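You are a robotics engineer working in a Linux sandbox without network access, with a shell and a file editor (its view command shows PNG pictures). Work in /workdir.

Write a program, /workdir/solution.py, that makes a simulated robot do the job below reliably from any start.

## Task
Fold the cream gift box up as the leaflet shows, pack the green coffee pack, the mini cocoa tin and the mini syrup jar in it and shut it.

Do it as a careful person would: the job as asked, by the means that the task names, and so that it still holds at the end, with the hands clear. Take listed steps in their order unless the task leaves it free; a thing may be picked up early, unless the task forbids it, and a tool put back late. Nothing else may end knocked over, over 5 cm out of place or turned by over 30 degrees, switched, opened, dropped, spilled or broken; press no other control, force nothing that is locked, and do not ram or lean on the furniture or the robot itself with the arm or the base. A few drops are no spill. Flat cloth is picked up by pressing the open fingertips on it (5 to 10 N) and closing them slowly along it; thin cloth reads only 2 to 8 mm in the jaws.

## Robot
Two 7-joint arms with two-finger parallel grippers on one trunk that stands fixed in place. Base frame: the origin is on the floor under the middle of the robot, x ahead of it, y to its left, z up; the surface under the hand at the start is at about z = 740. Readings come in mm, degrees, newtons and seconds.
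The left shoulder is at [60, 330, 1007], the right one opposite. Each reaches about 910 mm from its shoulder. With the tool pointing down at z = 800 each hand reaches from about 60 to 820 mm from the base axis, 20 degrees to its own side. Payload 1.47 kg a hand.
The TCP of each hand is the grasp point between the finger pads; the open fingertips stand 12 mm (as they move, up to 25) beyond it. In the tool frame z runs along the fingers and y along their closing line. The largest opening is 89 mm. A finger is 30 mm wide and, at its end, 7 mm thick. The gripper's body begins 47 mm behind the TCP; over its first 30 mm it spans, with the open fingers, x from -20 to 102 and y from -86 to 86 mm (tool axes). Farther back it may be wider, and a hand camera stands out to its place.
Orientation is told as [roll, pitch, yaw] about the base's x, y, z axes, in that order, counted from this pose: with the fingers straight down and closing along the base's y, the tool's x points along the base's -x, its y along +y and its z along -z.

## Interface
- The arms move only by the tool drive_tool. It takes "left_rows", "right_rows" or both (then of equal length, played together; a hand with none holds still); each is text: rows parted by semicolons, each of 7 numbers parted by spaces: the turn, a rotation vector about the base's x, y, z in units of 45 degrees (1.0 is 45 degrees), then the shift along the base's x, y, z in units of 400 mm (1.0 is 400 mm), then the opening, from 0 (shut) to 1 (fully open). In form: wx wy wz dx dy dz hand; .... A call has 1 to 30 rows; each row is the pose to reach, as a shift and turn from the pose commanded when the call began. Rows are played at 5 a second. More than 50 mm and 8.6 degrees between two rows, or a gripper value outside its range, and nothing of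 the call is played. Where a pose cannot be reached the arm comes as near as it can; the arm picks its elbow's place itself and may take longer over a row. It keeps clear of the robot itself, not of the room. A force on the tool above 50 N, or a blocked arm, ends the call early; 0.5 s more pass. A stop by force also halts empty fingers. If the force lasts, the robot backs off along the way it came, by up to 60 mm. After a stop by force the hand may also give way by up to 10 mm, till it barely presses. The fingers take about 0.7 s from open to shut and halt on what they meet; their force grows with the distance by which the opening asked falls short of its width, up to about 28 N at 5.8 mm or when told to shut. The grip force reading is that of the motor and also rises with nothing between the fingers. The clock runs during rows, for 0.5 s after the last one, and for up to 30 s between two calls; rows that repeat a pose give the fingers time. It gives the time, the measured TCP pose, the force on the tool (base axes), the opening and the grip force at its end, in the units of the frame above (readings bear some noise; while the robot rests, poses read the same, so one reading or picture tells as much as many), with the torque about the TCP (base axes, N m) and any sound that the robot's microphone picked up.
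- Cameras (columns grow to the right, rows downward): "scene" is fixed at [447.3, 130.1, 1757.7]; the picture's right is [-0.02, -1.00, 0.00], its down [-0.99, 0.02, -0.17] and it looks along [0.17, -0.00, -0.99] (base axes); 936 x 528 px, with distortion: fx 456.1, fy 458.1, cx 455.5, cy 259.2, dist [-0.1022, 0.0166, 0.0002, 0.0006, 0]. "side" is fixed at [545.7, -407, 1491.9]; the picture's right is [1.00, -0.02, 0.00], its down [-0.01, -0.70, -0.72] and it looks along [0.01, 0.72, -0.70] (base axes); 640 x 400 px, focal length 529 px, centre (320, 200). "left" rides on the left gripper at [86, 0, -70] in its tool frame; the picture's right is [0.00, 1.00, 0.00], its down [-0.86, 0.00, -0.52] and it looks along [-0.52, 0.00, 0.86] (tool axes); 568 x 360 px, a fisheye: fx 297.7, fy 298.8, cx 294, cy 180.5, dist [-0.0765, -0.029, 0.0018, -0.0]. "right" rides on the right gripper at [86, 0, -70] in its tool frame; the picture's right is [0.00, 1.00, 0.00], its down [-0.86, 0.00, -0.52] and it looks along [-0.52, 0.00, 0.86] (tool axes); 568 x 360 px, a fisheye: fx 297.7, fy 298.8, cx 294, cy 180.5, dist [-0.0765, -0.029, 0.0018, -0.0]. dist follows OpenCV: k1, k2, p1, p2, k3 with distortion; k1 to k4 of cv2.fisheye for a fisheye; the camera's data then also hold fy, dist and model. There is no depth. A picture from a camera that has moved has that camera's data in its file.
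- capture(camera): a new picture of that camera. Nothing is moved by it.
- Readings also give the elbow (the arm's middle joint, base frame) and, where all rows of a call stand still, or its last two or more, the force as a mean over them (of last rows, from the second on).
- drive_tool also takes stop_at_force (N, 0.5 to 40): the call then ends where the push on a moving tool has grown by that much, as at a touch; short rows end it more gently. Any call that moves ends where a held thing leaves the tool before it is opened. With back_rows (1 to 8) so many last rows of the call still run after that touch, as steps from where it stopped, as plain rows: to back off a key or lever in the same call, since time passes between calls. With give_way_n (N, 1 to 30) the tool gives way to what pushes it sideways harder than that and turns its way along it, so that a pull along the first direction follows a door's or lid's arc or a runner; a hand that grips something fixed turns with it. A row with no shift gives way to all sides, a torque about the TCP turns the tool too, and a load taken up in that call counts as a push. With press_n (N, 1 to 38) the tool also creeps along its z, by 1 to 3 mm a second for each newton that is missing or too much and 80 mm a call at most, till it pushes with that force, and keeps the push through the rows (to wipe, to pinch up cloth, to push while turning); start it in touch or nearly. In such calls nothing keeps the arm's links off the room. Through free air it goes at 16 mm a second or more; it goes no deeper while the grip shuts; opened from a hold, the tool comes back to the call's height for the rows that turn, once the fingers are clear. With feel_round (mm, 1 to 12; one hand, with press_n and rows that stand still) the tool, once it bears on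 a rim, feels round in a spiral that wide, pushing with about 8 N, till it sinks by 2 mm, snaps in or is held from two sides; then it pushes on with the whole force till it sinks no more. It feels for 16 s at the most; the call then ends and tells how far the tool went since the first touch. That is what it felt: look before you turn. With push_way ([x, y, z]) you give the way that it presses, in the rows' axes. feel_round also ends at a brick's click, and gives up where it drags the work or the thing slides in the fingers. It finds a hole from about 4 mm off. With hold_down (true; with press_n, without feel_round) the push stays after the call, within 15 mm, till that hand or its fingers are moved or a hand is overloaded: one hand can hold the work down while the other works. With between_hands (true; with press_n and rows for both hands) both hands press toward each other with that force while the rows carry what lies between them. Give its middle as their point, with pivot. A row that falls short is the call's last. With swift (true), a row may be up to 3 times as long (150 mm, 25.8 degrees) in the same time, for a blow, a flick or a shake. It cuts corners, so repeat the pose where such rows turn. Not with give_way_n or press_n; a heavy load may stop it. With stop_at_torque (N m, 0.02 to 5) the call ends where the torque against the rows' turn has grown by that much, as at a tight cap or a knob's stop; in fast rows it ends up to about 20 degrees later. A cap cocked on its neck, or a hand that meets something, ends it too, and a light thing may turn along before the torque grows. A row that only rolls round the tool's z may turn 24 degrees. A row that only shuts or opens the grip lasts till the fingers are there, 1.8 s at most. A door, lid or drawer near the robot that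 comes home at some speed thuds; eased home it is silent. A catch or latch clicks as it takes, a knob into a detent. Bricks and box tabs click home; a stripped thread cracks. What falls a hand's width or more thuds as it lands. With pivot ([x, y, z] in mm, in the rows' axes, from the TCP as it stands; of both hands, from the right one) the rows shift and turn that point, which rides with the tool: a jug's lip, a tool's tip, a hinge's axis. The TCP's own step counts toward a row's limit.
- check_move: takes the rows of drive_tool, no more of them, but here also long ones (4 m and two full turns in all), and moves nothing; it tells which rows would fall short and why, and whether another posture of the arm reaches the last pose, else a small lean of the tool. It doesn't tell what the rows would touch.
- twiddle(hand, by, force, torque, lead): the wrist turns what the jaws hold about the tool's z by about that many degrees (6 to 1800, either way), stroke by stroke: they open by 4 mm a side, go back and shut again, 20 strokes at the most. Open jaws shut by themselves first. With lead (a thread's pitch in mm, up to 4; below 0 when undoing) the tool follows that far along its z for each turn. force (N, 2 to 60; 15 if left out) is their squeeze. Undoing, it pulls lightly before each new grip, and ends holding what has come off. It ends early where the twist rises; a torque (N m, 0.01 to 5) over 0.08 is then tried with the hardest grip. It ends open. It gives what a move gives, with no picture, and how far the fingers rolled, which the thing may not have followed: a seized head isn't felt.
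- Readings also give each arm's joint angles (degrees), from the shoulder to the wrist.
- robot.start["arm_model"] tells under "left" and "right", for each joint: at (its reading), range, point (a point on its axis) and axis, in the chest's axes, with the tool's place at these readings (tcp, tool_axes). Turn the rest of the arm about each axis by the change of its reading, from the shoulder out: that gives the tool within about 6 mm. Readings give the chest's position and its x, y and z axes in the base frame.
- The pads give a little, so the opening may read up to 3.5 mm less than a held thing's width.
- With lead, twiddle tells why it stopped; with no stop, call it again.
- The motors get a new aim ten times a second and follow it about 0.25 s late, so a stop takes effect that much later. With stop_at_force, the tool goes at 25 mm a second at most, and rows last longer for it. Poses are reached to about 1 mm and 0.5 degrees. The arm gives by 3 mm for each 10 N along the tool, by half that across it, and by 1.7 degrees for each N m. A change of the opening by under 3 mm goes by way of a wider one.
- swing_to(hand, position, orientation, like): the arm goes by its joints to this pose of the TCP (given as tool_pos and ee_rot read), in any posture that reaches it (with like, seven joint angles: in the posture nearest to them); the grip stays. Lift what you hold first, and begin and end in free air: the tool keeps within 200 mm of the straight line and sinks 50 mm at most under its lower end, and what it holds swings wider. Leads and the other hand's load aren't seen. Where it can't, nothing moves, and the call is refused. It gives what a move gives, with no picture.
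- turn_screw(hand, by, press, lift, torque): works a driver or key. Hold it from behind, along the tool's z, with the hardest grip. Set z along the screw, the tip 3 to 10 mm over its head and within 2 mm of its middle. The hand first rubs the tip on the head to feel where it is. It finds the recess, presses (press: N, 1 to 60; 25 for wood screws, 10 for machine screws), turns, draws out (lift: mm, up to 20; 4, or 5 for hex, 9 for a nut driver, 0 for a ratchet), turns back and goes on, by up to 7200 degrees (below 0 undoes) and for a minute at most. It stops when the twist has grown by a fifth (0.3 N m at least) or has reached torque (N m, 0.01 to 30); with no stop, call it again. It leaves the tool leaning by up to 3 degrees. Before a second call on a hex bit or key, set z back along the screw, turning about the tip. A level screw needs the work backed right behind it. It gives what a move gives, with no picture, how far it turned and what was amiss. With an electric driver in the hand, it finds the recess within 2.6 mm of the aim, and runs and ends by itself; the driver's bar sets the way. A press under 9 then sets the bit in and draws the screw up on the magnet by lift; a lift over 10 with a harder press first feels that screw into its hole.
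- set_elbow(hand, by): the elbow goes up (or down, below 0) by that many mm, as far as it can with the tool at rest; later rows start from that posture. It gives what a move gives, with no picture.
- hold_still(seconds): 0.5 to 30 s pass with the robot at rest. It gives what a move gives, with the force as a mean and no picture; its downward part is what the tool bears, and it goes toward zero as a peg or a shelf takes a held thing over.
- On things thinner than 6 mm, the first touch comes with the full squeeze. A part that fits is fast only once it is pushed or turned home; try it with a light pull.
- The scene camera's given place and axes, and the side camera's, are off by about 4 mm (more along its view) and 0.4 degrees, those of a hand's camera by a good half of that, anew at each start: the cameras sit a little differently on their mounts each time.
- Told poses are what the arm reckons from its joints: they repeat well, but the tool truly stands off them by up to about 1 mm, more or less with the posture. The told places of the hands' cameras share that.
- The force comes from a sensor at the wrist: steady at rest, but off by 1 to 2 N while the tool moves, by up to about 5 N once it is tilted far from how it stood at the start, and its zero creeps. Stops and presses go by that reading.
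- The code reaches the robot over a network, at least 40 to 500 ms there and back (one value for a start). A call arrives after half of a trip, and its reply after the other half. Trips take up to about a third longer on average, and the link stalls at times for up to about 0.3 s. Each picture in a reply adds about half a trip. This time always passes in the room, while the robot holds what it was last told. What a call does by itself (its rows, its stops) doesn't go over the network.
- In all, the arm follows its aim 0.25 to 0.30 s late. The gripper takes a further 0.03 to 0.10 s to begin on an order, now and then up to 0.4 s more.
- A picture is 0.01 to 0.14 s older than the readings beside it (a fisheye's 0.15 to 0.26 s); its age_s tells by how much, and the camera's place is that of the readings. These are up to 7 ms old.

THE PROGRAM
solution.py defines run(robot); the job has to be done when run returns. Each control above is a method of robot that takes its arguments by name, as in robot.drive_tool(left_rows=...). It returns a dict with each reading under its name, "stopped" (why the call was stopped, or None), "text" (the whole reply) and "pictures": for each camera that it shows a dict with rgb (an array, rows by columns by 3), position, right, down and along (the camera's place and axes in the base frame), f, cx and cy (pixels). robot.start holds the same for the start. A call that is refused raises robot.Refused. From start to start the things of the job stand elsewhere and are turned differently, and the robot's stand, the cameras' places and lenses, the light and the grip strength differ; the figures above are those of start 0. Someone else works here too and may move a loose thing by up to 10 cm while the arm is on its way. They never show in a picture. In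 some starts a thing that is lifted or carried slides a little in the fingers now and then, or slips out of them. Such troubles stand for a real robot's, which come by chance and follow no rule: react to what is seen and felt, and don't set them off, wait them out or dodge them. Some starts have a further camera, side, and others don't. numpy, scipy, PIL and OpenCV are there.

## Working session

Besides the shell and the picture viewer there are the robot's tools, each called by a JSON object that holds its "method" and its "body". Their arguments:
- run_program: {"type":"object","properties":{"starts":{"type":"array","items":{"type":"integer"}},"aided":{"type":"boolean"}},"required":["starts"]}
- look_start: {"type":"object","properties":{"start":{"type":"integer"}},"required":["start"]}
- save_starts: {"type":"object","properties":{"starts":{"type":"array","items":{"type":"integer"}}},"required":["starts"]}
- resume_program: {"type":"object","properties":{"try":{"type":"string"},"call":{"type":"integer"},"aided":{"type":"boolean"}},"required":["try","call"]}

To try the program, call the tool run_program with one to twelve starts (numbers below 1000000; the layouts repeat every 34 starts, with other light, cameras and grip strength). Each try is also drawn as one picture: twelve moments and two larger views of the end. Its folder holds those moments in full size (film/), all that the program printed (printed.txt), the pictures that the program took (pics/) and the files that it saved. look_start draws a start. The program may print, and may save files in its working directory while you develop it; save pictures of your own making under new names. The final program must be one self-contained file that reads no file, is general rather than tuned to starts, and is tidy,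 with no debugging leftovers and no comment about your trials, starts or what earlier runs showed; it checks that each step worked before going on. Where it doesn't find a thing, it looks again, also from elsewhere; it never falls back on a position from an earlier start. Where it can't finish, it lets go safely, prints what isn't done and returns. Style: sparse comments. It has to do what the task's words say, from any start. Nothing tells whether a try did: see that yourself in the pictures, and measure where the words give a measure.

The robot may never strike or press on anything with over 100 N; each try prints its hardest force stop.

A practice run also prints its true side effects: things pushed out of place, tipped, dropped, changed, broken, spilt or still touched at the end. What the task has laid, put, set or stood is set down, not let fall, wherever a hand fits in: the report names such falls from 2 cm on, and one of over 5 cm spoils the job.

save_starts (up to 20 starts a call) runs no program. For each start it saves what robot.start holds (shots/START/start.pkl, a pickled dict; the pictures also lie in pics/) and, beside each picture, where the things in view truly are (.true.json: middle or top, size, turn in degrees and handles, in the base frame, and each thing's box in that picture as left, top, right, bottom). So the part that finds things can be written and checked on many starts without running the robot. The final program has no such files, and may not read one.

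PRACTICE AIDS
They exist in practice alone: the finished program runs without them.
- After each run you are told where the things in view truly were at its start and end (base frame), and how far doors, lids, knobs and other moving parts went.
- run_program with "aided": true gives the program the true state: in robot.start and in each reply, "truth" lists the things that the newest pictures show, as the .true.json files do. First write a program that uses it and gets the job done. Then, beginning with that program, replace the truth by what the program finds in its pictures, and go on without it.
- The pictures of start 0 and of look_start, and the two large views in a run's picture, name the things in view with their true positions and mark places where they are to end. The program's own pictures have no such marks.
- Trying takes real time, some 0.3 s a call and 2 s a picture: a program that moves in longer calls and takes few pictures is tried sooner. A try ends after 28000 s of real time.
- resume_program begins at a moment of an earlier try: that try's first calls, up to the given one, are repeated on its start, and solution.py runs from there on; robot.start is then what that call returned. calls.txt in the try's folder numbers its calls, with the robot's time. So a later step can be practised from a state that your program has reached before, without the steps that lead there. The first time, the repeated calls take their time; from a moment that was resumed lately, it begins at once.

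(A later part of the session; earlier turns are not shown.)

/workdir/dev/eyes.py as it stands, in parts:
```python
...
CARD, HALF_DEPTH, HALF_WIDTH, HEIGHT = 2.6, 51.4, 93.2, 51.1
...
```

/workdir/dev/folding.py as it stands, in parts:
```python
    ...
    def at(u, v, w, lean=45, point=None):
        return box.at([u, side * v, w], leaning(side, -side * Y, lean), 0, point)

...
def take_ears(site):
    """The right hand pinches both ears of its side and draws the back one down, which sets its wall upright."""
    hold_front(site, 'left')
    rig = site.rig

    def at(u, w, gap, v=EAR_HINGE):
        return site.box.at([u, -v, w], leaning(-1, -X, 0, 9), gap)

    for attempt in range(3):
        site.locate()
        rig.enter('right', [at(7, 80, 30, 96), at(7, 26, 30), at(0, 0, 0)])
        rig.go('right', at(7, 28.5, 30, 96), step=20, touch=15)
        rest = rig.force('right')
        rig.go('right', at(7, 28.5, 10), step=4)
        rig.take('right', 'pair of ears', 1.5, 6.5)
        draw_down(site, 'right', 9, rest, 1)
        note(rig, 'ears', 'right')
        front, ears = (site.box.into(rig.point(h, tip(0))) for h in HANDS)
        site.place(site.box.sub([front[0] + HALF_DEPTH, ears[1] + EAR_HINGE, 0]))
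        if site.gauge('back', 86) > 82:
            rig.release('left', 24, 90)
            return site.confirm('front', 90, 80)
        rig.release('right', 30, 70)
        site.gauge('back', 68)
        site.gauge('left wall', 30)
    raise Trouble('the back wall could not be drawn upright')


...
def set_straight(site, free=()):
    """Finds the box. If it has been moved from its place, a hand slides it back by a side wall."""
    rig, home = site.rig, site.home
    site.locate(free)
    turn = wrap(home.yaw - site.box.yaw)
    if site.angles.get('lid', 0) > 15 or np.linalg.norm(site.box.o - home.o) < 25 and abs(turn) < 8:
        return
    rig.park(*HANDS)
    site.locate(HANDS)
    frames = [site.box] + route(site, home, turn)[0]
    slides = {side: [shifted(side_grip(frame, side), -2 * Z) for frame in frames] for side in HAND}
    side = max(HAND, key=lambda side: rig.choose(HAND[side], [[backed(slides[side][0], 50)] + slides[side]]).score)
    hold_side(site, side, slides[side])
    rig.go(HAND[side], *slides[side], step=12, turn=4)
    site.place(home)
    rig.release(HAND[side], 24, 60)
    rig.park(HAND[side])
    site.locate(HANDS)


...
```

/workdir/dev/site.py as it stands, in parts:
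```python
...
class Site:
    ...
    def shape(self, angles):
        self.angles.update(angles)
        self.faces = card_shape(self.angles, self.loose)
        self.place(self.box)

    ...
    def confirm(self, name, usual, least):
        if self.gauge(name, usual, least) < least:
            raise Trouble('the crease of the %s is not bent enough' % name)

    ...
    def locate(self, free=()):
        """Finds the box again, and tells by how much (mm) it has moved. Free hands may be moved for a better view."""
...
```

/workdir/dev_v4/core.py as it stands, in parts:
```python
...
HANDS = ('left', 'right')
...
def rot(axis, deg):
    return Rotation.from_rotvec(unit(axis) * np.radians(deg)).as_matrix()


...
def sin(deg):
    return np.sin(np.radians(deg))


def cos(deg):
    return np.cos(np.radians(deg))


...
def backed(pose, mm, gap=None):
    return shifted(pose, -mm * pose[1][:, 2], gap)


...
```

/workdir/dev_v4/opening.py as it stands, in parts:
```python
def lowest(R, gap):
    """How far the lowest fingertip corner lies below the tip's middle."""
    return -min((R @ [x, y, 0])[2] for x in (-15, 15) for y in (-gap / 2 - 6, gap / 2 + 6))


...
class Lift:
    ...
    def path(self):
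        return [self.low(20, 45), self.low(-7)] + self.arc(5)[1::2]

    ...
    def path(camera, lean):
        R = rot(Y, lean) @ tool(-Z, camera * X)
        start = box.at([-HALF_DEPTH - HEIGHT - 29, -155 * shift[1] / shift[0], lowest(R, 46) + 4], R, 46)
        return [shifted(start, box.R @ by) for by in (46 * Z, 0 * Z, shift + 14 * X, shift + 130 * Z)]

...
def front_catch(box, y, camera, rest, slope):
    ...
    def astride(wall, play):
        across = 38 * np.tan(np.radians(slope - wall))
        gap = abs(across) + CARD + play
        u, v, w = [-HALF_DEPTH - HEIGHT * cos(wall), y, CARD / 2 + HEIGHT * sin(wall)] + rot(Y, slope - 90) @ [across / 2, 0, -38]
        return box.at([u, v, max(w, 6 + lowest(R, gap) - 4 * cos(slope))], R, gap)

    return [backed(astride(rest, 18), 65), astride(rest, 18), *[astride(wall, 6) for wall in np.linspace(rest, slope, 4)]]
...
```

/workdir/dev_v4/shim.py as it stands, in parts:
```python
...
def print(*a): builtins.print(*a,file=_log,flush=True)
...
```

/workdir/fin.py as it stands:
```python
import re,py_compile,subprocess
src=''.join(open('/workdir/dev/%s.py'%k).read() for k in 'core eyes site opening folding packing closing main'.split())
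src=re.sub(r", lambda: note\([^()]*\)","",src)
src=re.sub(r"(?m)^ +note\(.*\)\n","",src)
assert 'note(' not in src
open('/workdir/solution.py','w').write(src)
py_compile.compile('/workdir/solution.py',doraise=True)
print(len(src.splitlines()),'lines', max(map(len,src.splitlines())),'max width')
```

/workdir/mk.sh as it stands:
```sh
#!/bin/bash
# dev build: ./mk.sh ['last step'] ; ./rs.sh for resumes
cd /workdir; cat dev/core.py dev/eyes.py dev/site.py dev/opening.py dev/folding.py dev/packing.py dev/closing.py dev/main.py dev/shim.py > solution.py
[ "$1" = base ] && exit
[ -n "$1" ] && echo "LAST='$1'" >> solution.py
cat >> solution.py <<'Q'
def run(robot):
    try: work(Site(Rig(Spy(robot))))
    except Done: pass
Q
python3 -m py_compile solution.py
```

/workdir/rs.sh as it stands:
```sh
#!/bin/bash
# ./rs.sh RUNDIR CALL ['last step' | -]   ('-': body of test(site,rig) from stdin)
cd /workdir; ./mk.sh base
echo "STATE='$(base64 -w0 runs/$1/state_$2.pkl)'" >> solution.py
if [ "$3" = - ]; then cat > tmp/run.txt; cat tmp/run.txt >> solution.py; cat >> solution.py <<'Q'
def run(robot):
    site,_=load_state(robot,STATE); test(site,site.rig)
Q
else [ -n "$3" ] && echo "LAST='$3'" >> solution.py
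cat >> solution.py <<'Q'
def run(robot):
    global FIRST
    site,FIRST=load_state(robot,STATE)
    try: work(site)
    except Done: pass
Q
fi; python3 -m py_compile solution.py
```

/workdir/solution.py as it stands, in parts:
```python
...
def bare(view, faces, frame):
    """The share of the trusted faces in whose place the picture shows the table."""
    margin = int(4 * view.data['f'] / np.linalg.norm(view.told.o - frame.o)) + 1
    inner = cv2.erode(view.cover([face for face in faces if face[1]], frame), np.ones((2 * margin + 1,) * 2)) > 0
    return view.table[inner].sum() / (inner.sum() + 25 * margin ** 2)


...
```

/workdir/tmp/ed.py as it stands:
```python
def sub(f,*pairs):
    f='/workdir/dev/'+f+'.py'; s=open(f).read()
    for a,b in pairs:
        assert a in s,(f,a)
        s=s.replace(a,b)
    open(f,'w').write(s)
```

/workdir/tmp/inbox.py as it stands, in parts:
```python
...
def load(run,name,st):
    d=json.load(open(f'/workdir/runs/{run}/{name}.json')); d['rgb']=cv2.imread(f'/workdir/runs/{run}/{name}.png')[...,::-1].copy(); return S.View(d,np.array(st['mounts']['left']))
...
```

```bash
cd /workdir && python3 fin.py >/dev/null; cp tmp/final_v4.py solution.py; sed -n '/== raise the back/,$p' runs/104_start245/log.txt | cut -c1-170; echo ------; grep -n "STAGED\|crease\|gauge\|Trouble\|==" runs/104_start240/log.txt | cut -c1-150
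```

```text
== raise the back wall c56 t107 F=58 box[574, 48, 742] 40 t0
locate [575.8  47.8] 39.6 share 0.86/0.86 c58 t107 F=58 box[574, 48, 742] 40 t0
crease front 57 (78/9) bare 0.00 c60 t107 F=58 box[574, 48, 742] 40 t0
gauge front 57 c60 t107 F=58 box[574, 48, 742] 40 t0
spot coffee pack [767.1 472.4] 27 0.54 c61 t107 F=58 box[574, 48, 742] 40 t0
spot cocoa tin [586.7 354.5] -6 1.00 c61 t107 F=58 box[574, 48, 742] 40 t0
spot syrup jar [544.2 501.1] 13 1.00 c61 t107 F=58 box[574, 48, 742] 40 t0
plan 0 least 39 swing R c61 t107 F[ 0.1 -0.2  0.6] gap39.9/0.1 F=58 box[574, 48, 742] 40 t0
   swing right [ 29.  -5.  -0. 127.  12.  29.  70.] [ 31.  -5.  -3. 127.  11.  29.  70.] 121.4
locate [575.7  47.8] 39.6 share 0.86/0.86 c66 t123 F=58 box[574, 48, 742] 40 t0
take front wall R c69 t134 F[ 0.  -0.4  0.3] gap2.6/24.9 F=60 box[575, 48, 742] 40 t0
bears lag 1 R c70 t139 F[-0.2 -0.4  1. ] gap2.6/25.2 F=90 box[479, 18, 742] 0 t0
plan 0 least 47 L c70 t139 F[-0.1  0.   0. ] gap39.9/0.1 F=90 box[479, 18, 742] 0 t0
locate [481.4  17.5] 0.6 share 0.44/0.44 c74 t143 F=90 box[480, 18, 742] 0 t0
STAGED miss
plan 0 least 42 L c74 t143 F[ 0.3  0.1 -0.2] gap88.8/0.2 F=90 box[480, 18, 742] 0 t0
bears lag 21 L c86 t163 F[-0.1 -1.  28.7] gap0.0/22.7 F=90 box[480, 18, 742] 0 t0
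tipped R c87 t167 F[ 2.2 -0.2 -1. ] gap2.6/24.6 F=50 B=40 box[492, 18, 775] 0 t40
crease back 36 (93/17) bare 0.00 c92 t173 F=89 B=34 box[479, 18, 742] 0 t0
plan 0 least 26 L c92 t173 F[-0.3 -0.4 -0.3] gap0.0/22.9 F=89 B=34 box[479, 18, 742] 0 t0
crease back 36 (224/37) bare 0.00 c94 t179 F=89 B=34 box[479, 18, 742] 0 t0
gauge back 35 c94 t179 F=89 B=34 box[479, 18, 742] 0 t0
plan 0 least 57 L c94 t179 F[0.1 0.1 0.4] gap39.9/0.1 F=89 B=34 box[479, 18, 742] 0 t0
pushed L c101 t200 F[ 8.3 -0.7 18. ] gap0.0/22.4 F=44 B=140 lid=4 tuck=-4 Lbe=-5 box[480, 18, 741] 1 t0
crease back 69 (5/5) bare 0.00 c105 t207 F=90 B=68 Lbe~-5 box[480, 17, 742] 0 t0
gauge back 68 c105 t207 F=90 B=68 Lbe~-5 box[480, 17, 742] 0 t0
Trouble in the step "raise the back wall": STAGED interruption
plan 0 least 47 L c107 t212 F[ 0.  -0.5 -0.5] gap0.0/22.4 F=42 B=66 Lbe~-5 box[491, 17, 741] 0 t0
plan 0 least 48 R c108 t216 F[-0.1 -0.2  0.4] gap20.8/0.1 F=42 B=66 Lbe~-5 box[491, 17, 741] 0 t0
== raise the back wall c109 t219 F=42 B~66 box[491, 17, 741] 0 t0
locate [493.6  15.8] 0.1 share 0.66/0.68 c111 t219 F=42 B~66 box[491, 17, 741] 0 t0
crease front 48 (3/1) bare 0.00 c113 t219 F=42 B~66 box[491, 17, 741] 0 t0
gauge front 54 c113 t219 F=42 B~66 box[491, 17, 741] 0 t0
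spot coffee pack [767.  472.3] 27 0.50 c114 t219 F=42 B~66 box[491, 17, 741] 0 t0
spot cocoa tin [586.9 354.3] -2 1.00 c114 t219 F=42 B~66 box[491, 17, 741] 0 t0
spot syrup jar [544.4 501.2] 11 1.00 c114 t219 F=42 B~66 box[491, 17, 741] 0 t0
plan 0 least 40 swing R c114 t219 F[ 0.  -0.1  0.3] gap39.9/0.0 F=42 B~66 box[491, 17, 741] 0 t0
   swing right [ -8. -51.  38. 156.  25.  42. 101.] [ -8. -51.  38. 156.  25.  42. 101.] 227.7
locate [493.5  15.9] 0.1 share 0.66/0.66 c119 t231 F=42 B=66 box[491, 17, 741] 0 t0
take front wall R c122 t241 F[ 0.  -0.5  1.5] gap0.0/22.8 F=21 B=66 box[508, 25, 750] 6 t9
Trouble in the step "raise the back wall": the front wall is not in the fingers: they read 0.0 mm
plan 0 least 55 R c124 t244 F[ 0.1 -0.7  0.5] gap18.2/0.1 F=28 B=65 box[499, 19, 741] 1 t0
== raise the back wall c125 t247 F=28 B~65 box[499, 19, 741] 1 t0
locate [502.5  18.6] 1.6 share 0.68/0.68 c127 t247 F=28 B~65 box[499, 19, 741] 1 t0
crease front 42 (3/2) bare 0.00 c129 t247 F=28 B~65 box[499, 19, 741] 1 t0
gauge front 54 c129 t247 F=28 B~65 box[499, 19, 741] 1 t0
spot coffee pack [767.  472.2] 28 0.56 c130 t247 F=28 B~65 box[499, 19, 741] 1 t0
spot cocoa tin [586.6 354.7] -5 1.00 c130 t247 F=28 B~65 box[499, 19, 741] 1 t0
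spot syrup jar [544.4 501.1] 10 1.00 c130 t247 F=28 B~65 box[499, 19, 741] 1 t0
plan 0 least 39 R c130 t247 F[-0.2  0.   0.5] gap39.9/0.0 F=28 B~65 box[499, 19, 741] 1 t0
locate [502.5  18.5] 1.5 share 0.68/0.67 c133 t256 F=28 B=65 box[499, 19, 741] 1 t0
take front wall R c136 t265 F[-0.1 -0.5  1.1] gap0.0/22.4 F=22 B=63 box[504, 21, 741] 3 t0
Trouble in the step "raise the back wall": the front wall is not in the fingers: they read 0.0 mm
plan 0 least 56 R c138 t268 F[-0.3 -0.3  0.5] gap18.2/0.1 F=28 B=62 box[494, 19, 741] 1 t0
== raise the back wall c139 t272 F=28 B~62 box[494, 19, 741] 1 t0
locate [498.2  18.2] 1.9 share 0.66/0.66 c141 t272 F=28 B~62 box[494, 19, 741] 1 t0
crease front 39 (2/1) bare 0.00 c143 t272 F=28 B~62 box[494, 19, 741] 1 t0
gauge front 54 c143 t272 F=28 B~62 box[494, 19, 741] 1 t0
spot coffee pack [767.  472.6] 28 0.56 c144 t272 F=28 B~62 box[494, 19, 741] 1 t0
spot cocoa tin [586.7 354.4] -1 1.00 c144 t272 F=28 B~62 box[494, 19, 741] 1 t0
spot syrup jar [544.4 501.4] 11 1.00 c144 t272 F=28 B~62 box[494, 19, 741] 1 t0
plan 0 least 41 R c144 t272 F[-0.1  0.1  0.7] gap39.9/0.0 F=28 B~62 box[494, 19, 741] 1 t0
locate [498.1  18.2] 1.8 share 0.66/0.65 c147 t281 F=28 B=62 box[494, 19, 741] 1 t0
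take front wall R c150 t290 F[-0.2 -0.3  0.6] gap0.0/22.3 F=26 B=61 box[497, 20, 741] 2 t0
Trouble in the step "raise the back wall": the front wall is not in the fingers: they read 0.0 mm
plan 0 least 55 R c152 t293 F[-0.1 -0.3  0.1] gap18.2/0.1 F=28 B=60 box[489, 17, 741] 0 t0
Not done: raise the back wall, turn in the left ears, turn in the right ears, lock the left wall, lock the right wall, pack the coffee pack, pack the cocoa tin, pack the 
------
1:== find the box c0 t0  box[682, 93, 741] -170 t0
18:== raise the front wall c12 t27  box[682, 93, 741] -170 t0
37:crease front 60 (111/37) bare 0.00 c72 t123 F=59 box[531, 66, 741] -170 t0
38:STAGED false look front 61.13300492610837
39:crease front 60 (186/54) bare 0.00 c73 t123 F=59 box[531, 66, 741] -170 t0
40:gauge front 61 c73 t123 F=59 box[531, 66, 741] -170 t0
41:== raise the back wall c73 t123 F=59 box[531, 66, 741] -170 t0
43:crease front 60 (111/37) bare 0.00 c77 t123 F=59 box[531, 66, 741] -170 t0
44:gauge front 61 c77 t123 F=59 box[531, 66, 741] -170 t0
55:crease front 69 (9/3) bare 0.00 c94 t162 F=57 box[479, -31, 742] 0 t0
56:gauge front 54 c94 t162 F=57 box[479, -31, 742] 0 t0
67:STAGED miss
71:crease back 33 (158/39) bare 0.00 c124 t204 F=89 B=34 box[474, -32, 742] 0 t1
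74:crease back 33 (304/81) bare 0.00 c128 t210 F=89 B=34 box[474, -32, 742] 0 t1
75:gauge back 34 c128 t210 F=89 B=34 box[474, -32, 742] 0 t1
78:crease back 69 (56/10) bare 0.00 c139 t234 F=89 B=66 Lbe~-5 box[474, -31, 742] 0 t0
79:gauge back 68 c139 t234 F=89 B=66 Lbe~-5 box[474, -31, 742] 0 t0
80:Trouble in the step "raise the back wall": STAGED interruption
84:== raise the back wall c145 t248 F~42 B~64 box[484, -32, 741] 0 t0
86:crease front 63 (11/5) bare 0.00 c149 t248 F~42 B~64 box[484, -32, 741] 0 t0
87:gauge front 54 c149 t248 F~42 B~64 box[484, -32, 741] 0 t0
98:crease back 66 (60/12) bare 0.00 c167 t272 F=89 B=63 box[481, -30, 741] 0 t0
99:STAGED false look back 65.57142857142857
101:crease back 66 (118/24) bare 0.00 c169 t278 F=89 B=63 box[481, -30, 741] 0 t0
102:gauge back 65 c169 t278 F=89 B=63 box[481, -30, 741] 0 t0
103:== turn in the left ears c169 t278 F=89 B=63 box[481, -30, 741] 0 t0
110:crease left wall 42 (69/28) bare 0.00 c186 t312 F=88 B=61 Lfe=83 Lbe~86 Lo=38 box[481, -30, 741] 0 t0
111:STAGED false look left wall 41.34883720930233
113:crease left wall 42 (137/43) bare 0.00 c188 t316 F=88 B=61 Lfe=83 Lbe=77 Lo~38 box[481, -30, 741] 0 t0
114:gauge left wall 41 c188 t316 F=88 B=61 Lfe=83 Lbe=77 Lo~38 box[481, -30, 741] 0 t0
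115:== turn in the right ears c188 t316 F=88 B=61 Lfe=83 Lbe=77 Lo~38 box[481, -30, 741] 0 t0
125:crease right wall 51 (21/9) bare 0.00 c212 t370 F=89 B=61 Lfe=83 Lbe=77 Lo=38 Rfe=82 Rbe~85 Ro=35 box[480, -28, 743] 0 t1
126:STAGED false look right wall 50.19767441860465
129:crease right wall 51 (42/18) bare 0.00 c216 t378 F=89 B=61 Lfe=83 Lbe=77 Lo=38 Rfe=82 Rbe=77 Ro~35 box[480, -27, 743] 0 t1
130:gauge right wall 50 c216 t378 F=89 B=61 Lfe=83 Lbe=77 Lo=38 Rfe=82 Rbe=77 Ro~35 box[480, -27, 743] 0 t1
131:== lock the left wall c216 t378 F=89 B=61 Lfe=83 Lbe=77 Lo=38 Rfe=82 Rbe=77 Ro~35 box[480, -27, 743] 0 t1
138:crease back 84 (51/2) bare 0.00 c242 t410 F=91 B~61 Lfe=86 Lbe=77 Lo=35 Rfe=90 Rbe=90 Ro=28 box[478, -27, 742] 0 t0
139:gauge back 84 c242 t410 F=91 B~61 Lfe=86 Lbe=77 Lo=35 Rfe=90 Rbe=90 Ro=28 box[478, -27, 742] 0 t0
140:crease front 81 (24/1) bare 0.04 c246 t414 F=91 B=84 Lfe=86 Lbe~77 Lo~35 Rfe=90 Rbe=90 Ro=28 box[477, -27, 742] 0 t0
141:STAGED false look front 81.85714285714286
144:crease front 81 (60/2) bare 0.04 c250 t423 F=91 B=84 Lfe=86 Lbe~77 Lo~35 Rfe=90 Rbe=90 Ro=28 box[476, -28, 742] 0 t0
145:gauge front 81 c250 t423 F=91 B=84 Lfe=86 Lbe~77 Lo~35 Rfe=90 Rbe=90 Ro=28 box[476, -28, 742] 0 t0
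158:== lock the right wall c275 t466 F~91 B~84 Lfe=89 Lbe~90 Lo=89 Lt=92 Li=87 Rfe=90 Rbe=90 Ro=28 box[475, -27, 742] 0 t0
175:== pack the coffee pack c316 t530 F=84 B=84 Lfe=89 Lbe=89 Lo=89 Lt=90 Li=89 Rfe~89 Rbe~89 Ro~89 Rt=90 Ri~89 box[476, -28, 741] 0 t0
184:== pack the cocoa tin c345 t568 F=84 B=84 Lfe~89 Lbe~89 Lo~89 Lt=90 Li~89 Rfe=89 Rbe=89 Ro=89 Rt=90 Ri=89 box[476, -29, 741] 1 t0
193:== pack the syrup jar c371 t603 F=84 B=84 Lfe=89 Lbe~89 Lo=89 Lt=90 Li=89 Rfe~89 Rbe~89 Ro~89 Rt=90 Ri~89 box[475, -31, 741] 0 t0
201:== bend the tuck flap c398 t638 F=84 B=84 Lfe=89 Lbe=89 Lo=89 Lt=90 Li=89 Rfe~89 Rbe~89 Ro~89 Rt=90 Ri~89 box[475, -31, 741] 0 t0
207:== fold the right wing c412 t665 F=84 B~84 tuck=53 Lfe=89 Lbe=89 Lo=89 Lt=89 Li=90 Rfe~89 Rbe~89 Ro~89 Rt=90 Ri~89 box[477, -32, 741] 1 t0
217:crease right wing 90 (11/1) bare 0.00 c433 t702 F=84 B=84 tuck=53 Lfe~89 Lbe~89 Lo~89 Lt~89 Li~90 Rfe=89 Rbe=89 Ro=89 Rt=90 Ri=89 Rw=89 box[477, -
218:STAGED false look right wing 89.75
222:crease right wing 90 (21/1) bare 0.00 c438 t715 F~84 B~84 tuck~53 Lfe=89 Lbe=89 Lo=89 Lt=89 Li=90 Rfe=89 Rbe~89 Ro=89 Rt=90 Ri=89 Rw=89 box[477, -
223:gauge right wing 90 c438 t715 F~84 B~84 tuck~53 Lfe=89 Lbe=89 Lo=89 Lt=89 Li=90 Rfe=89 Rbe~89 Ro=89 Rt=90 Ri=89 Rw=89 box[477, -32, 741] 1 t0
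224:== fold the left wing c438 t715 F~84 B~84 tuck~53 Lfe=89 Lbe=89 Lo=89 Lt=89 Li=90 Rfe=89 Rbe~89 Ro=89 Rt=90 Ri=89 Rw=89 box[477, -32, 741] 1 t0
235:crease left wing 93 (9/0) bare 0.00 c461 t761 F=84 B~84 tuck=53 Lfe=89 Lbe=89 Lo=89 Lt=89 Li=90 Lw=89 Rfe~89 Rbe~89 Ro~89 Rt=90 Ri~89 Rw=89 box[47
236:STAGED false look left wing 92.38235294117646
239:crease left wing 93 (9/0) bare 0.00 c465 t768 F~84 B~84 tuck~53 Lfe=89 Lbe=89 Lo=89 Lt=89 Li=90 Lw=89 Rfe=89 Rbe~89 Ro=89 Rt=90 Ri=89 Rw=89 box[47
240:gauge left wing 92 c465 t768 F~84 B~84 tuck~53 Lfe=89 Lbe=89 Lo=89 Lt=89 Li=90 Lw=89 Rfe=89 Rbe~89 Ro=89 Rt=90 Ri=89 Rw=89 box[477, -34, 741] 1 t0
241:== shut the lid c465 t768 F~84 B~84 tuck~53 Lfe=89 Lbe=89 Lo=89 Lt=89 Li=90 Lw=89 Rfe=89 Rbe~89 Ro=89 Rt=90 Ri=89 Rw=89 box[477, -34, 741] 1 t0
```

View /workdir/runs/104_start245/film.png

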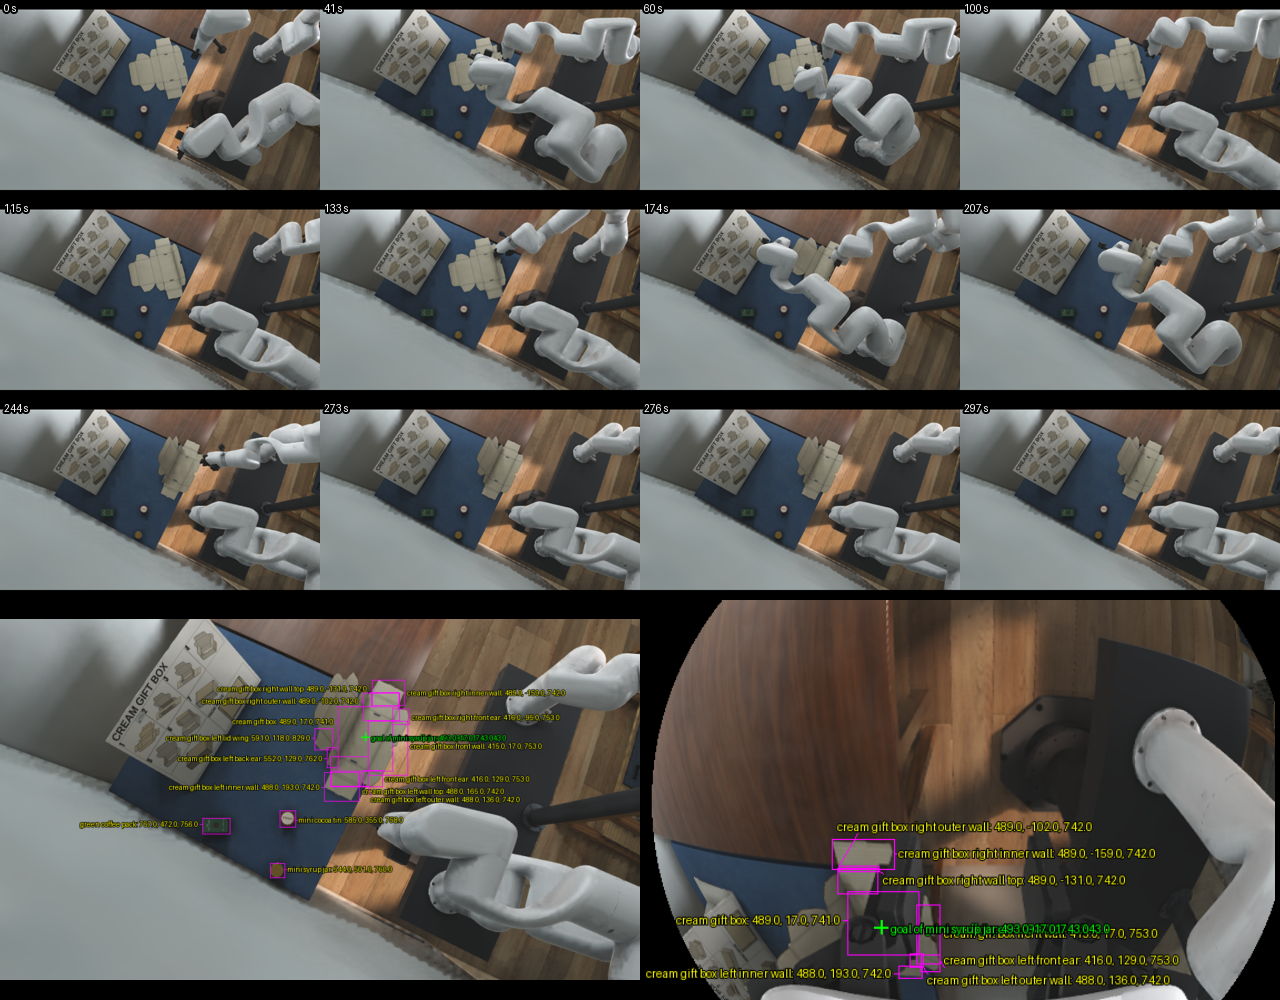

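```bash
cd /workdir && python3 - <<'P'
import sys,pickle; sys.path.insert(0,'tmp')
from ed import sub
print(sorted(r['old'] for r in pickle.load(open('tmp/gset.pkl','rb')) if r['name']=='front' and r['usual']==90))
sub('opening',('''        u, v, w = [-HALF_DEPTH - HEIGHT * cos(wall), y, CARD / 2 + HEIGHT * sin(wall)] + rot(Y, slope - 90) @ [across / 2, 0, -38]
        return box.at([u, v, max(w, 6 + lowest(R, gap) - 4 * cos(slope))], R, gap)
''','''        tips = [-HALF_DEPTH - HEIGHT * cos(wall), y, CARD / 2 + HEIGHT * sin(wall)] + rot(Y, slope - 90) @ [across / 2, 0, -38]
        return backed(box.at(tips, R, gap), max(6 + lowest(R, gap) - 4 * cos(slope) - tips[2], 0) / sin(slope))
'''),
('''        site.locate(HANDS)
        site.confirm('front', 54, 30)
        site.spot_items''','''        site.locate(HANDS)
        if 'back' in site.angles:
            # The wall has been leaned out of the lid's way since; a catch from this low takes it at any angle.
            site.shape({'front': 30})
        else:
            site.confirm('front', 54, 30)
        site.spot_items'''))
sub('folding',("site.confirm('front', 90, 80)","site.confirm('front', 90, 72)"))
P
ls runs/104_start245/*.pkl; ./rs.sh 104_start245 125 'raise the back wall'; (OMP_NUM_THREADS=1 python3 tmp/mock.py all > tmp/mock5.txt 2>&1 &)
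```

```text
[81, 84, 87, 87, 88, 90, 90, 90, 90, 90, 90, 90, 90, 90, 90, 90, 90, 90, 90, 90, 90, 90, 90, 90, 90, 90, 90, 90, 90, 90, 90, 90, 90, 90, 91, 91, 91, 92, 92, 93, 95, 95, 96]
runs/104_start245/state_0.pkl
runs/104_start245/state_10.pkl
runs/104_start245/state_109.pkl
runs/104_start245/state_125.pkl
runs/104_start245/state_139.pkl
runs/104_start245/state_56.pkl
```

{"method": "resume_program", "body": {"try": "104_start245", "call": 125, "aided": true}}

```text
start 245: the program ran to its end; ended at 283 s after 21 calls; force stops 0; side effects: gift front is still touched; picture: runs/105_start245/film.png
truly, at the start (base frame, mm): cream gift box middle [573.0, 46.0, 741.0], turned -52.0 degrees; green coffee pack middle [767.0, 472.0, 756.0], turned 118.0 degrees; cream gift box inside top [576.0, 49.0, 743.0], turned -52.0 degrees; mini cocoa tin middle [585.0, 355.0, 758.0], turned 16.0 degrees; mini syrup jar middle [544.0, 501.0, 760.0], turned 52.0 degrees; cream gift box front wall middle [512.0, -1.0, 741.0], turned to 0.0 degrees (shut 90.0, open 0.0); cream gift box left front ear middle [444.0, 87.0, 741.0], turned to -0.0 degrees (shut 90.0, open 0.0); cream gift box right front ear middle [583.0, -88.0, 741.0], turned to -0.0 degrees (shut 90.0, open 0.0); cream gift box left outer wall middle [499.0, 140.0, 741.0], turned to -0.0 degrees (shut 90.0, open 0.0); cream gift box left wall top middle [481.0, 162.0, 741.0], turned to -0.0 degrees (shut 90.0, open 0.0); cream gift box right outer wall middle [646.0, -47.0, 741.0], turned to -0.0 degrees (shut 90.0, open 0.0); cream gift box left inner wall middle [464.0, 184.0, 741.0], turned to -0.0 degrees (shut 90.0, open 0.0); cream gift box back wall middle [633.0, 94.0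, 741.0], turned to -0.0 degrees (shut 90.0, open 0.0); cream gift box left back ear middle [562.0, 181.0, 741.0], turned to 0.0 degrees (shut 90.0, open 0.0); cream gift box right wall top middle [664.0, -70.0, 741.0], turned to 0.0 degrees (shut 90.0, open 0.0); cream gift box right inner wall middle [682.0, -92.0, 741.0], turned to 0.0 degrees (shut 90.0, open 0.0)
truly, at the end (base frame, mm): cream gift box middle [484.0, 17.0, 741.0], turned -90.0 degrees; green coffee pack middle [767.0, 472.0, 756.0], turned 118.0 degrees; cream gift box inside top [488.0, 17.0, 743.0], turned -90.0 degrees; mini cocoa tin middle [585.0, 355.0, 758.0], turned 16.0 degrees; mini syrup jar middle [544.0, 501.0, 760.0], turned 52.0 degrees; cream gift box right front ear middle [433.0, -95.0, 766.0], turned to 0.0 degrees (shut 90.0, open 0.0); cream gift box front wall middle [433.0, 18.0, 767.0], turned to 89.6 degrees (shut 90.0, open 0.0); cream gift box right outer wall middle [484.0, -102.0, 742.0], turned to 0.2 degrees (shut 90.0, open 0.0); cream gift box right wall top middle [484.0, -130.0, 742.0], turned to -0.0 degrees (shut 90.0, open 0.0); cream gift box right back ear middle [546.0, -95.0, 763.0], turned to -0.6 degrees (shut 90.0, open 0.0); cream gift box left lid wing middle [579.0, 118.0, 834.0], turned to 0.9 degrees (shut 90.0, open 0.0); cream gift box back wall middle [547.0, 17.0, 765.0], turned to 64.6 degrees (shut 90.0, open 0.0); cream gift box right inner wall middle [484.0, -158.0, 742.0], turned to -0.0 degrees (shut 90.0, open 0.0); cream gift box tuck flap middle [610.0, 17.0, 897.0], turned to -0.5 degrees (shut 90.0, open 0.0); cream gift box right lid wing middle [579.0, -83.0, 834.0], turned to 0.1 degrees (shut 90.0, open 0.0); cream gift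 box lid middle [579.0, 17.0, 833.0], turned to 0.1 degrees (shut 90.0, open 0.0)
truly, parts that move: cream gift box front wall turns from 90 (shut) to 0 (open) degrees: 0 at the start, 0 to 89.8 on the way, 89.6 at the end; cream gift box left front ear turns from 90 (shut) to 0 (open) degrees: -0 at the start, -0 to -0 on the way, 0 at the end; cream gift box right front ear turns from 90 (shut) to 0 (open) degrees: -0 at the start, -0 to -0 on the way, 0 at the end; cream gift box left outer wall turns from 90 (shut) to 0 (open) degrees: -0 at the start, -0 to 0.9 on the way, 0 at the end; cream gift box left wall top turns from 90 (shut) to 0 (open) degrees: -0 at the start, -0 to -0 on the way, 0 at the end; cream gift box right outer wall turns from 90 (shut) to 0 (open) degrees: -0 at the start, -0 to 1.2 on the way, 0.2 at the end; cream gift box left inner wall turns from 90 (shut) to 0 (open) degrees: -0 at the start, -0 to -0 on the way, -0 at the end; cream gift box back wall turns from 90 (shut) to 0 (open) degrees: -0 at the start, -0 to 139.7 on the way, 64.6 at the end
```

```bash
cd /workdir && cut -c1-170 runs/105_start245/log.txt; cat tmp/mock5.txt | cut -c1-200; ./rs.sh 104_start245 109 'raise the back wall'
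```

```text
== raise the back wall c125 t247 F=28 B~65 box[499, 19, 741] 1 t0
locate [502.6  18.5] 1.5 share 0.68/0.68 c127 t247 F=28 B~65 box[499, 19, 741] 1 t0
spot coffee pack [767.  472.8] 27 0.56 c128 t247 F=28 B~65 box[499, 19, 741] 1 t0
spot cocoa tin [586.9 354.4] -5 1.00 c128 t247 F=28 B~65 box[499, 19, 741] 1 t0
spot syrup jar [544.5 501.3] 12 1.00 c128 t247 F=28 B~65 box[499, 19, 741] 1 t0
plan 0 least 41 R c128 t247 F[-0.2  0.   0.5] gap39.9/0.0 F=28 B~65 box[499, 19, 741] 1 t0
locate [502.6  18.5] 1.5 share 0.68/0.67 c131 t254 F=28 B=65 box[499, 19, 741] 1 t0
take front wall R c136 t268 F[0.1 0.1 0.8] gap2.6/25.1 F=57 B=64 box[516, 20, 742] 1 t1
bears lag 2 R c140 t275 F[0.5 0.4 3.3] gap2.6/24.7 F=89 B=64 box[485, 19, 742] 0 t0
plan 0 least 48 L c140 t275 F[-0.2  0.1  0. ] gap39.9/0.1 F=89 B=64 box[485, 19, 742] 0 t0
locate [486.9  16.9] 0.2 share 0.51/0.13 c144 t279 F=90 B=64 box[484, 18, 742] 0 t0
crease back 66 (1/1) bare 0.00 c146 t279 F=90 B=64 box[484, 18, 742] 0 t0
gauge back 68 c146 t279 F=90 B=64 box[484, 18, 742] 0 t0
 0 wall27 home [467. -39.] t503 cpu8 low {} []
 1 wall36 home [478.  18.] t473 cpu7 low {} []
 2 wall18 home [478. -37.] t548 cpu14 low {} ['relay coffee pack']
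 3 wall25 home [474.  15.] t495 cpu9 low {'shut the lid': 9} []
 4 wall20 home [465.  63.] t498 cpu10 low {} []
 5 wall23 home [468. -35.] t487 cpu9 low {'raise the back wall': 3} []
 6 wall22 home [415.  18.] t482 cpu11 low {'turn in the right ears': 10} []
 7 wall16 home [478.  13.] t482 cpu9 low {'shut the lid': 10} []
 8 wall37 home [475.  17.] t460 cpu6 low {'shut the lid': 9} []
 9 wall29 home [519.  18.] t469 cpu7 low {} []
10 wall25 home [472.  19.] t460 cpu7 low {'shut the lid': 9} []
11 wall24 home [453. -38.] t523 cpu11 low {} ['relay coffee pack']
12 wall32 home [468.  20.] t513 cpu14 low {'raise the front wall': 5} []
13 wall4 home [474. -35.] t509 cpu11 low {} []
14 wall12 home [466.  53.] t505 cpu10 low {} []
15 wall20 home [476. -37.] t484 cpu9 low {} []
16 wall35 home [466.  67.] t477 cpu8 low {} []
17 wall19 home [475. -32.] t486 cpu8 low {} []
18 wall19 home [473. -36.] t480 cpu8 low {} []
19 wall19 home [476.  65.] t503 cpu11 low {} []
20 wall28 home [466.  86.] t493 cpu9 low {'turn in the right ears': 2} []
21 wall32 home [475.  11.] t491 cpu11 low {'shut the lid': 5} []
22 wall19 home [475. -42.] t497 cpu9 low {} []
23 wall19 home [465. -33.] t483 cpu8 low {'lock the right wall': 11} []
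24 wall18 home [472. -33.] t484 cpu8 low {} []
25 wall19 home [475. -33.] t489 cpu9 low {} []
26 wall18 home [466. -40.] t489 cpu9 low {} []
27 wall26 home [467.  14.] t471 cpu8 low {} []
28 wall3 home [525.  13.] t480 cpu10 low {} ['relay coffee pack']
29 wall26 home [473.  62.] t492 cpu9 low {} ['relay coffee pack']
30 wall29 home [474.  63.] t475 cpu8 low {} []
31 wall8 home [424.  -1.] t488 cpu12 low {'pack the cocoa tin': 5} ['relay coffee pack']
32 wall30 home [471.  15.] t466 cpu8 low {'shut the lid': 7} []
33 wall16 home [466.  18.] t497 cpu10 low {} []
```

{"method": "resume_program", "body": {"try": "104_start245", "call": 109, "aided": true}}

```text
start 245: the program ran to its end; ended at 250 s after 19 calls; force stops 0; side effects: gift front is still touched; picture: runs/106_start245/film.png
truly, at the start (base frame, mm): cream gift box middle [573.0, 46.0, 741.0], turned -52.0 degrees; green coffee pack middle [767.0, 472.0, 756.0], turned 118.0 degrees; cream gift box inside top [576.0, 49.0, 743.0], turned -52.0 degrees; mini cocoa tin middle [585.0, 355.0, 758.0], turned 16.0 degrees; mini syrup jar middle [544.0, 501.0, 760.0], turned 52.0 degrees; cream gift box front wall middle [512.0, -1.0, 741.0], turned to 0.0 degrees (shut 90.0, open 0.0); cream gift box left front ear middle [444.0, 87.0, 741.0], turned to -0.0 degrees (shut 90.0, open 0.0); cream gift box right front ear middle [583.0, -88.0, 741.0], turned to -0.0 degrees (shut 90.0, open 0.0); cream gift box left outer wall middle [499.0, 140.0, 741.0], turned to -0.0 degrees (shut 90.0, open 0.0); cream gift box left wall top middle [481.0, 162.0, 741.0], turned to -0.0 degrees (shut 90.0, open 0.0); cream gift box right outer wall middle [646.0, -47.0, 741.0], turned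 to -0.0 degrees (shut 90.0, open 0.0); cream gift box left inner wall middle [464.0, 184.0, 741.0], turned to -0.0 degrees (shut 90.0, open 0.0); cream gift box back wall middle [633.0, 94.0, 741.0], turned to -0.0 degrees (shut 90.0, open 0.0); cream gift box left back ear middle [562.0, 181.0, 741.0], turned to 0.0 degrees (shut 90.0, open 0.0); cream gift box right wall top middle [664.0, -70.0, 741.0], turned to 0.0 degrees (shut 90.0, open 0.0); cream gift box right inner wall middle [682.0, -92.0, 741.0], turned to 0.0 degrees (shut 90.0, open 0.0)
truly, at the end (base frame, mm): cream gift box middle [482.0, 18.0, 741.0], turned -90.0 degrees; green coffee pack middle [767.0, 472.0, 756.0], turned 118.0 degrees; cream gift box inside top [486.0, 18.0, 743.0], turned -90.0 degrees; mini cocoa tin middle [585.0, 355.0, 758.0], turned 16.0 degrees; mini syrup jar middle [544.0, 501.0, 760.0], turned 52.0 degrees; cream gift box right front ear middle [430.0, -94.0, 766.0], turned to 0.0 degrees (shut 90.0, open 0.0); cream gift box front wall middle [430.0, 18.0, 767.0], turned to 89.5 degrees (shut 90.0, open 0.0); cream gift box right outer wall middle [482.0, -101.0, 742.0], turned to 0.1 degrees (shut 90.0, open 0.0); cream gift box right wall top middle [482.0, -130.0, 742.0], turned to -0.0 degrees (shut 90.0, open 0.0); cream gift box right back ear middle [543.0, -94.0, 763.0], turned to -0.6 degrees (shut 90.0, open 0.0); cream gift box left lid wing middle [574.0, 118.0, 835.0], turned to 0.9 degrees (shut 90.0, open 0.0); cream gift box back wall middle [544.0, 18.0, 765.0], turned to 65.9 degrees (shut 90.0, open 0.0); cream gift box right inner wall middle [482.0, -158.0, 742.0], turned to 0.0 degrees (shut 90.0, open 0.0); cream gift box tuck flap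 middle [603.0, 18.0, 900.0], turned to -0.5 degrees (shut 90.0, open 0.0); cream gift box right lid wing middle [574.0, -82.0, 835.0], turned to 0.1 degrees (shut 90.0, open 0.0); cream gift box lid middle [574.0, 18.0, 834.0], turned to 0.5 degrees (shut 90.0, open 0.0)
truly, parts that move: cream gift box front wall turns from 90 (shut) to 0 (open) degrees: 0 at the start, 0 to 89.8 on the way, 89.5 at the end; cream gift box left front ear turns from 90 (shut) to 0 (open) degrees: -0 at the start, -0 to -0 on the way, 0 at the end; cream gift box right front ear turns from 90 (shut) to 0 (open) degrees: -0 at the start, -0 to -0 on the way, 0 at the end; cream gift box left outer wall turns from 90 (shut) to 0 (open) degrees: -0 at the start, -0 to 0.9 on the way, 0 at the end; cream gift box left wall top turns from 90 (shut) to 0 (open) degrees: -0 at the start, -0 to -0 on the way, 0 at the end; cream gift box right outer wall turns from 90 (shut) to 0 (open) degrees: -0 at the start, -0 to 1.2 on the way, 0.1 at the end; cream gift box left inner wall turns from 90 (shut) to 0 (open) degrees: -0 at the start, -0 to -0 on the way, -0 at the end; cream gift box back wall turns from 90 (shut) to 0 (open) degrees: -0 at the start, -0 to 139.7 on the way, 65.9 at the end
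```

```bash
cd /workdir && grep "take\|gauge" runs/106_start245/log.txt | cut -c1-150; python3 fin.py && cp solution.py tmp/final_v5.py && diff tmp/final_v4.py solution.py; python3 -m pyflakes solution.py 2>/dev/null
```

```text
take front wall R c120 t238 F[ 1.6 -1.2  5.5] gap2.6/24.8 F=59 B=66 box[498, 17, 741] 0 t0
gauge back 68 c128 t246 F=90 B=66 box[482, 18, 741] 0 t0
1853 lines 136 max width
557a558,563
>     @functools.cached_property
>     def table(self):
>         """Where the picture plainly shows the blue table."""
>         yellow = yellowness(cv2.GaussianBlur(self.rgb, (0, 0), 1))
>         return yellow < min(np.percentile(yellow, 4) + .15, -.2)
> 
630a637,643
> def bare(view, faces, frame):
>     """The share of the trusted faces in whose place the picture shows the table."""
>     margin = int(4 * view.data['f'] / np.linalg.norm(view.told.o - frame.o)) + 1
>     inner = cv2.erode(view.cover([face for face in faces if face[1]], frame), np.ones((2 * margin + 1,) * 2)) > 0
>     return view.table[inner].sum() / (inner.sum() + 25 * margin ** 2)
> 
> 
867,872c880,889
<     def gauge(self, name, usual):
<         """Measures the angle of a crease. Where it is hidden, it is taken to be the usual one."""
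<         views, angles = [self.look('scene'), self.look('left')], np.arange(0, usual + 21, 3)
<         shapes = [card_shape({**self.angles, name: angle}, [name]) for angle in angles]
<         scores = np.array([met(views, [(face, not firm) for face, firm in faces], self.box) for faces in shapes])
<         best = np.where(np.abs(angles - usual) > 15, (scores - 8) / 1.3, scores).argmax()
---
>     def crease(self, views, name, usual):
>         """The angle of a crease. Where its edges are hidden, it is the likeliest one that the pictures allow."""
>         angles = np.arange(0, usual + 21, 3)
>         shapes = [[(face, not firm) for face, firm in card_shape({**self.angles, name: angle}, [name])] for angle in angles]
>         scores = np.array([met(views, faces, self.box) for faces in shapes])
>         shares = np.array([max(bare(view, faces, self.box) for view in views) for faces in shapes])
>         off = np.where(shares < shares.min() + .2, np.abs(angles - usual), np.inf)
>         best = np.select([off <= 15, off < np.inf], [scores, (scores - 8) / 1.3], -np.inf).argmax()
>         if scores[best] <= 1.4 * np.median(scores) + 8:
>             return usual if off.min() < 2 else angles[off.argmin()]
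874,875c891,902
<         self.shape({name: peak @ angles / peak.sum() if scores[best] > 1.4 * np.median(scores) + 8 else usual})
<         return self.angles[name]
---
>         return peak @ angles / peak.sum()
> 
>     def gauge(self, name, usual, least=0):
>         """Measures a crease. One that seems too flat is looked at again with the idle hands away."""
>         views = [self.look('scene'), self.look('left')]
>         angle = self.crease(views, name, usual)
>         if angle < least:
>             self.shape({name: usual})
>             self.rig.park(*[h for h in HANDS if h not in self.rig.held])
>             angle = self.crease(views + [self.look('scene')], name, usual)
>         self.shape({name: angle})
>         return angle
878c905
<         if self.gauge(name, usual) < least:
---
>         if self.gauge(name, usual, least) < least:
1154,1155c1181,1182
<         u, v, w = [-HALF_DEPTH - HEIGHT * cos(wall), y, CARD / 2 + HEIGHT * sin(wall)] + rot(Y, slope - 90) @ [across / 2, 0, -38]
<         return box.at([u, v, max(w, 6 + lowest(R, gap) - 4 * cos(slope))], R, gap)
---
>         tips = [-HALF_DEPTH - HEIGHT * cos(wall), y, CARD / 2 + HEIGHT * sin(wall)] + rot(Y, slope - 90) @ [across / 2, 0, -38]
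>         return backed(box.at(tips, R, gap), max(6 + lowest(R, gap) - 4 * cos(slope) - tips[2], 0) / sin(slope))
1200c1227,1231
<         site.confirm('front', 54, 30)
---
>         if 'back' in site.angles:
>             # The wall has been leaned out of the lid's way since; a catch from this low takes it at any angle.
>             site.shape({'front': 30})
>         else:
>             site.confirm('front', 54, 30)
1256,1268c1287,1299
<     rig.perform('left', ('left', pin, 25, lambda: rig.press('left', 30)),
<                 ('right', [tipped(box, grip, a) for a in (*range(10, 91, 10), 80, 70, 60, 50, 40)], 18),
<                 ('left', [pin[-1], shifted(pin[-1], 6 * Z)], 8),
<                 ('left', [backed(pin[-1], 65), push(50, 240)], 40),
<                 ('right', [tipped(box, grip, a) for a in (30, 20, 10, 0)], 18),
<                 ('left', pushes((38, 220), (35, 208, 20), *[(a, 196, 22) for a in (40, 50, 60, 70)]), 20),
<                 ('right', [leaned(box, grip, 70)], 20),
<                 ('left', pushes((80, 196, 22), (90, 196, 30)), 20),
<                 ('right', [leaned(box, grip, 45)], 20),
<                 ('left', pushes((98, 150), (105, 115), (115, 110)), 20),
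<                 ('left', pushes((125, 110), (135, 110), (143, 110), (148, 110)), 8),
<                 ('left', pushes((130, 110), (115, 110), (100, 110), (85, 110), (80, 150), (75, 196), (75, 230)), 20),
<                 ('right', [grip], 20))
---
>     crease = [('left', pin, 25, lambda: rig.press('left', 30)),
>               ('right', [tipped(box, grip, a) for a in (*range(10, 91, 10), 80, 70, 60, 50, 40)], 18),
>               ('left', [pin[-1], shifted(pin[-1], 6 * Z)], 8),
>               ('left', [backed(pin[-1], 65), push(50, 240)], 40),
>               ('right', [tipped(box, grip, a) for a in (30, 20, 10, 0)], 18, lambda: site.shape({'back': 43}))]
>     bend = [('left', pushes((50, 240), (38, 220), (35, 208, 20), *[(a, 196, 22) for a in (40, 50, 60, 70)]), 20),
>             ('right', [leaned(box, grip, 70)], 20),
>             ('left', pushes((80, 196, 22), (90, 196, 30)), 20),
>             ('right', [leaned(box, grip, 45)], 20),
>             ('left', pushes((98, 150), (105, 115), (115, 110)), 20),
>             ('left', pushes((125, 110), (135, 110), (143, 110), (148, 110)), 8),
>             ('left', pushes((130, 110), (115, 110), (100, 110), (85, 110), (80, 150), (75, 196), (75, 230)), 20),
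>             ('right', [grip], 20)]
1270c1301,1307
<     site.confirm('back', 68, 52)
---
>     for attempt in range(3):
>         angle = site.gauge('back', 68, 52) if 'back' in site.angles else 0
>         if angle >= 52:
>             break
>         rig.perform('left', *(bend if angle > 30 else crease + bend))
>     else:
>         raise Trouble('the back wall does not stay up')
1354c1391
<             return site.confirm('front', 90, 80)
---
>             return site.confirm('front', 90, 72)
```

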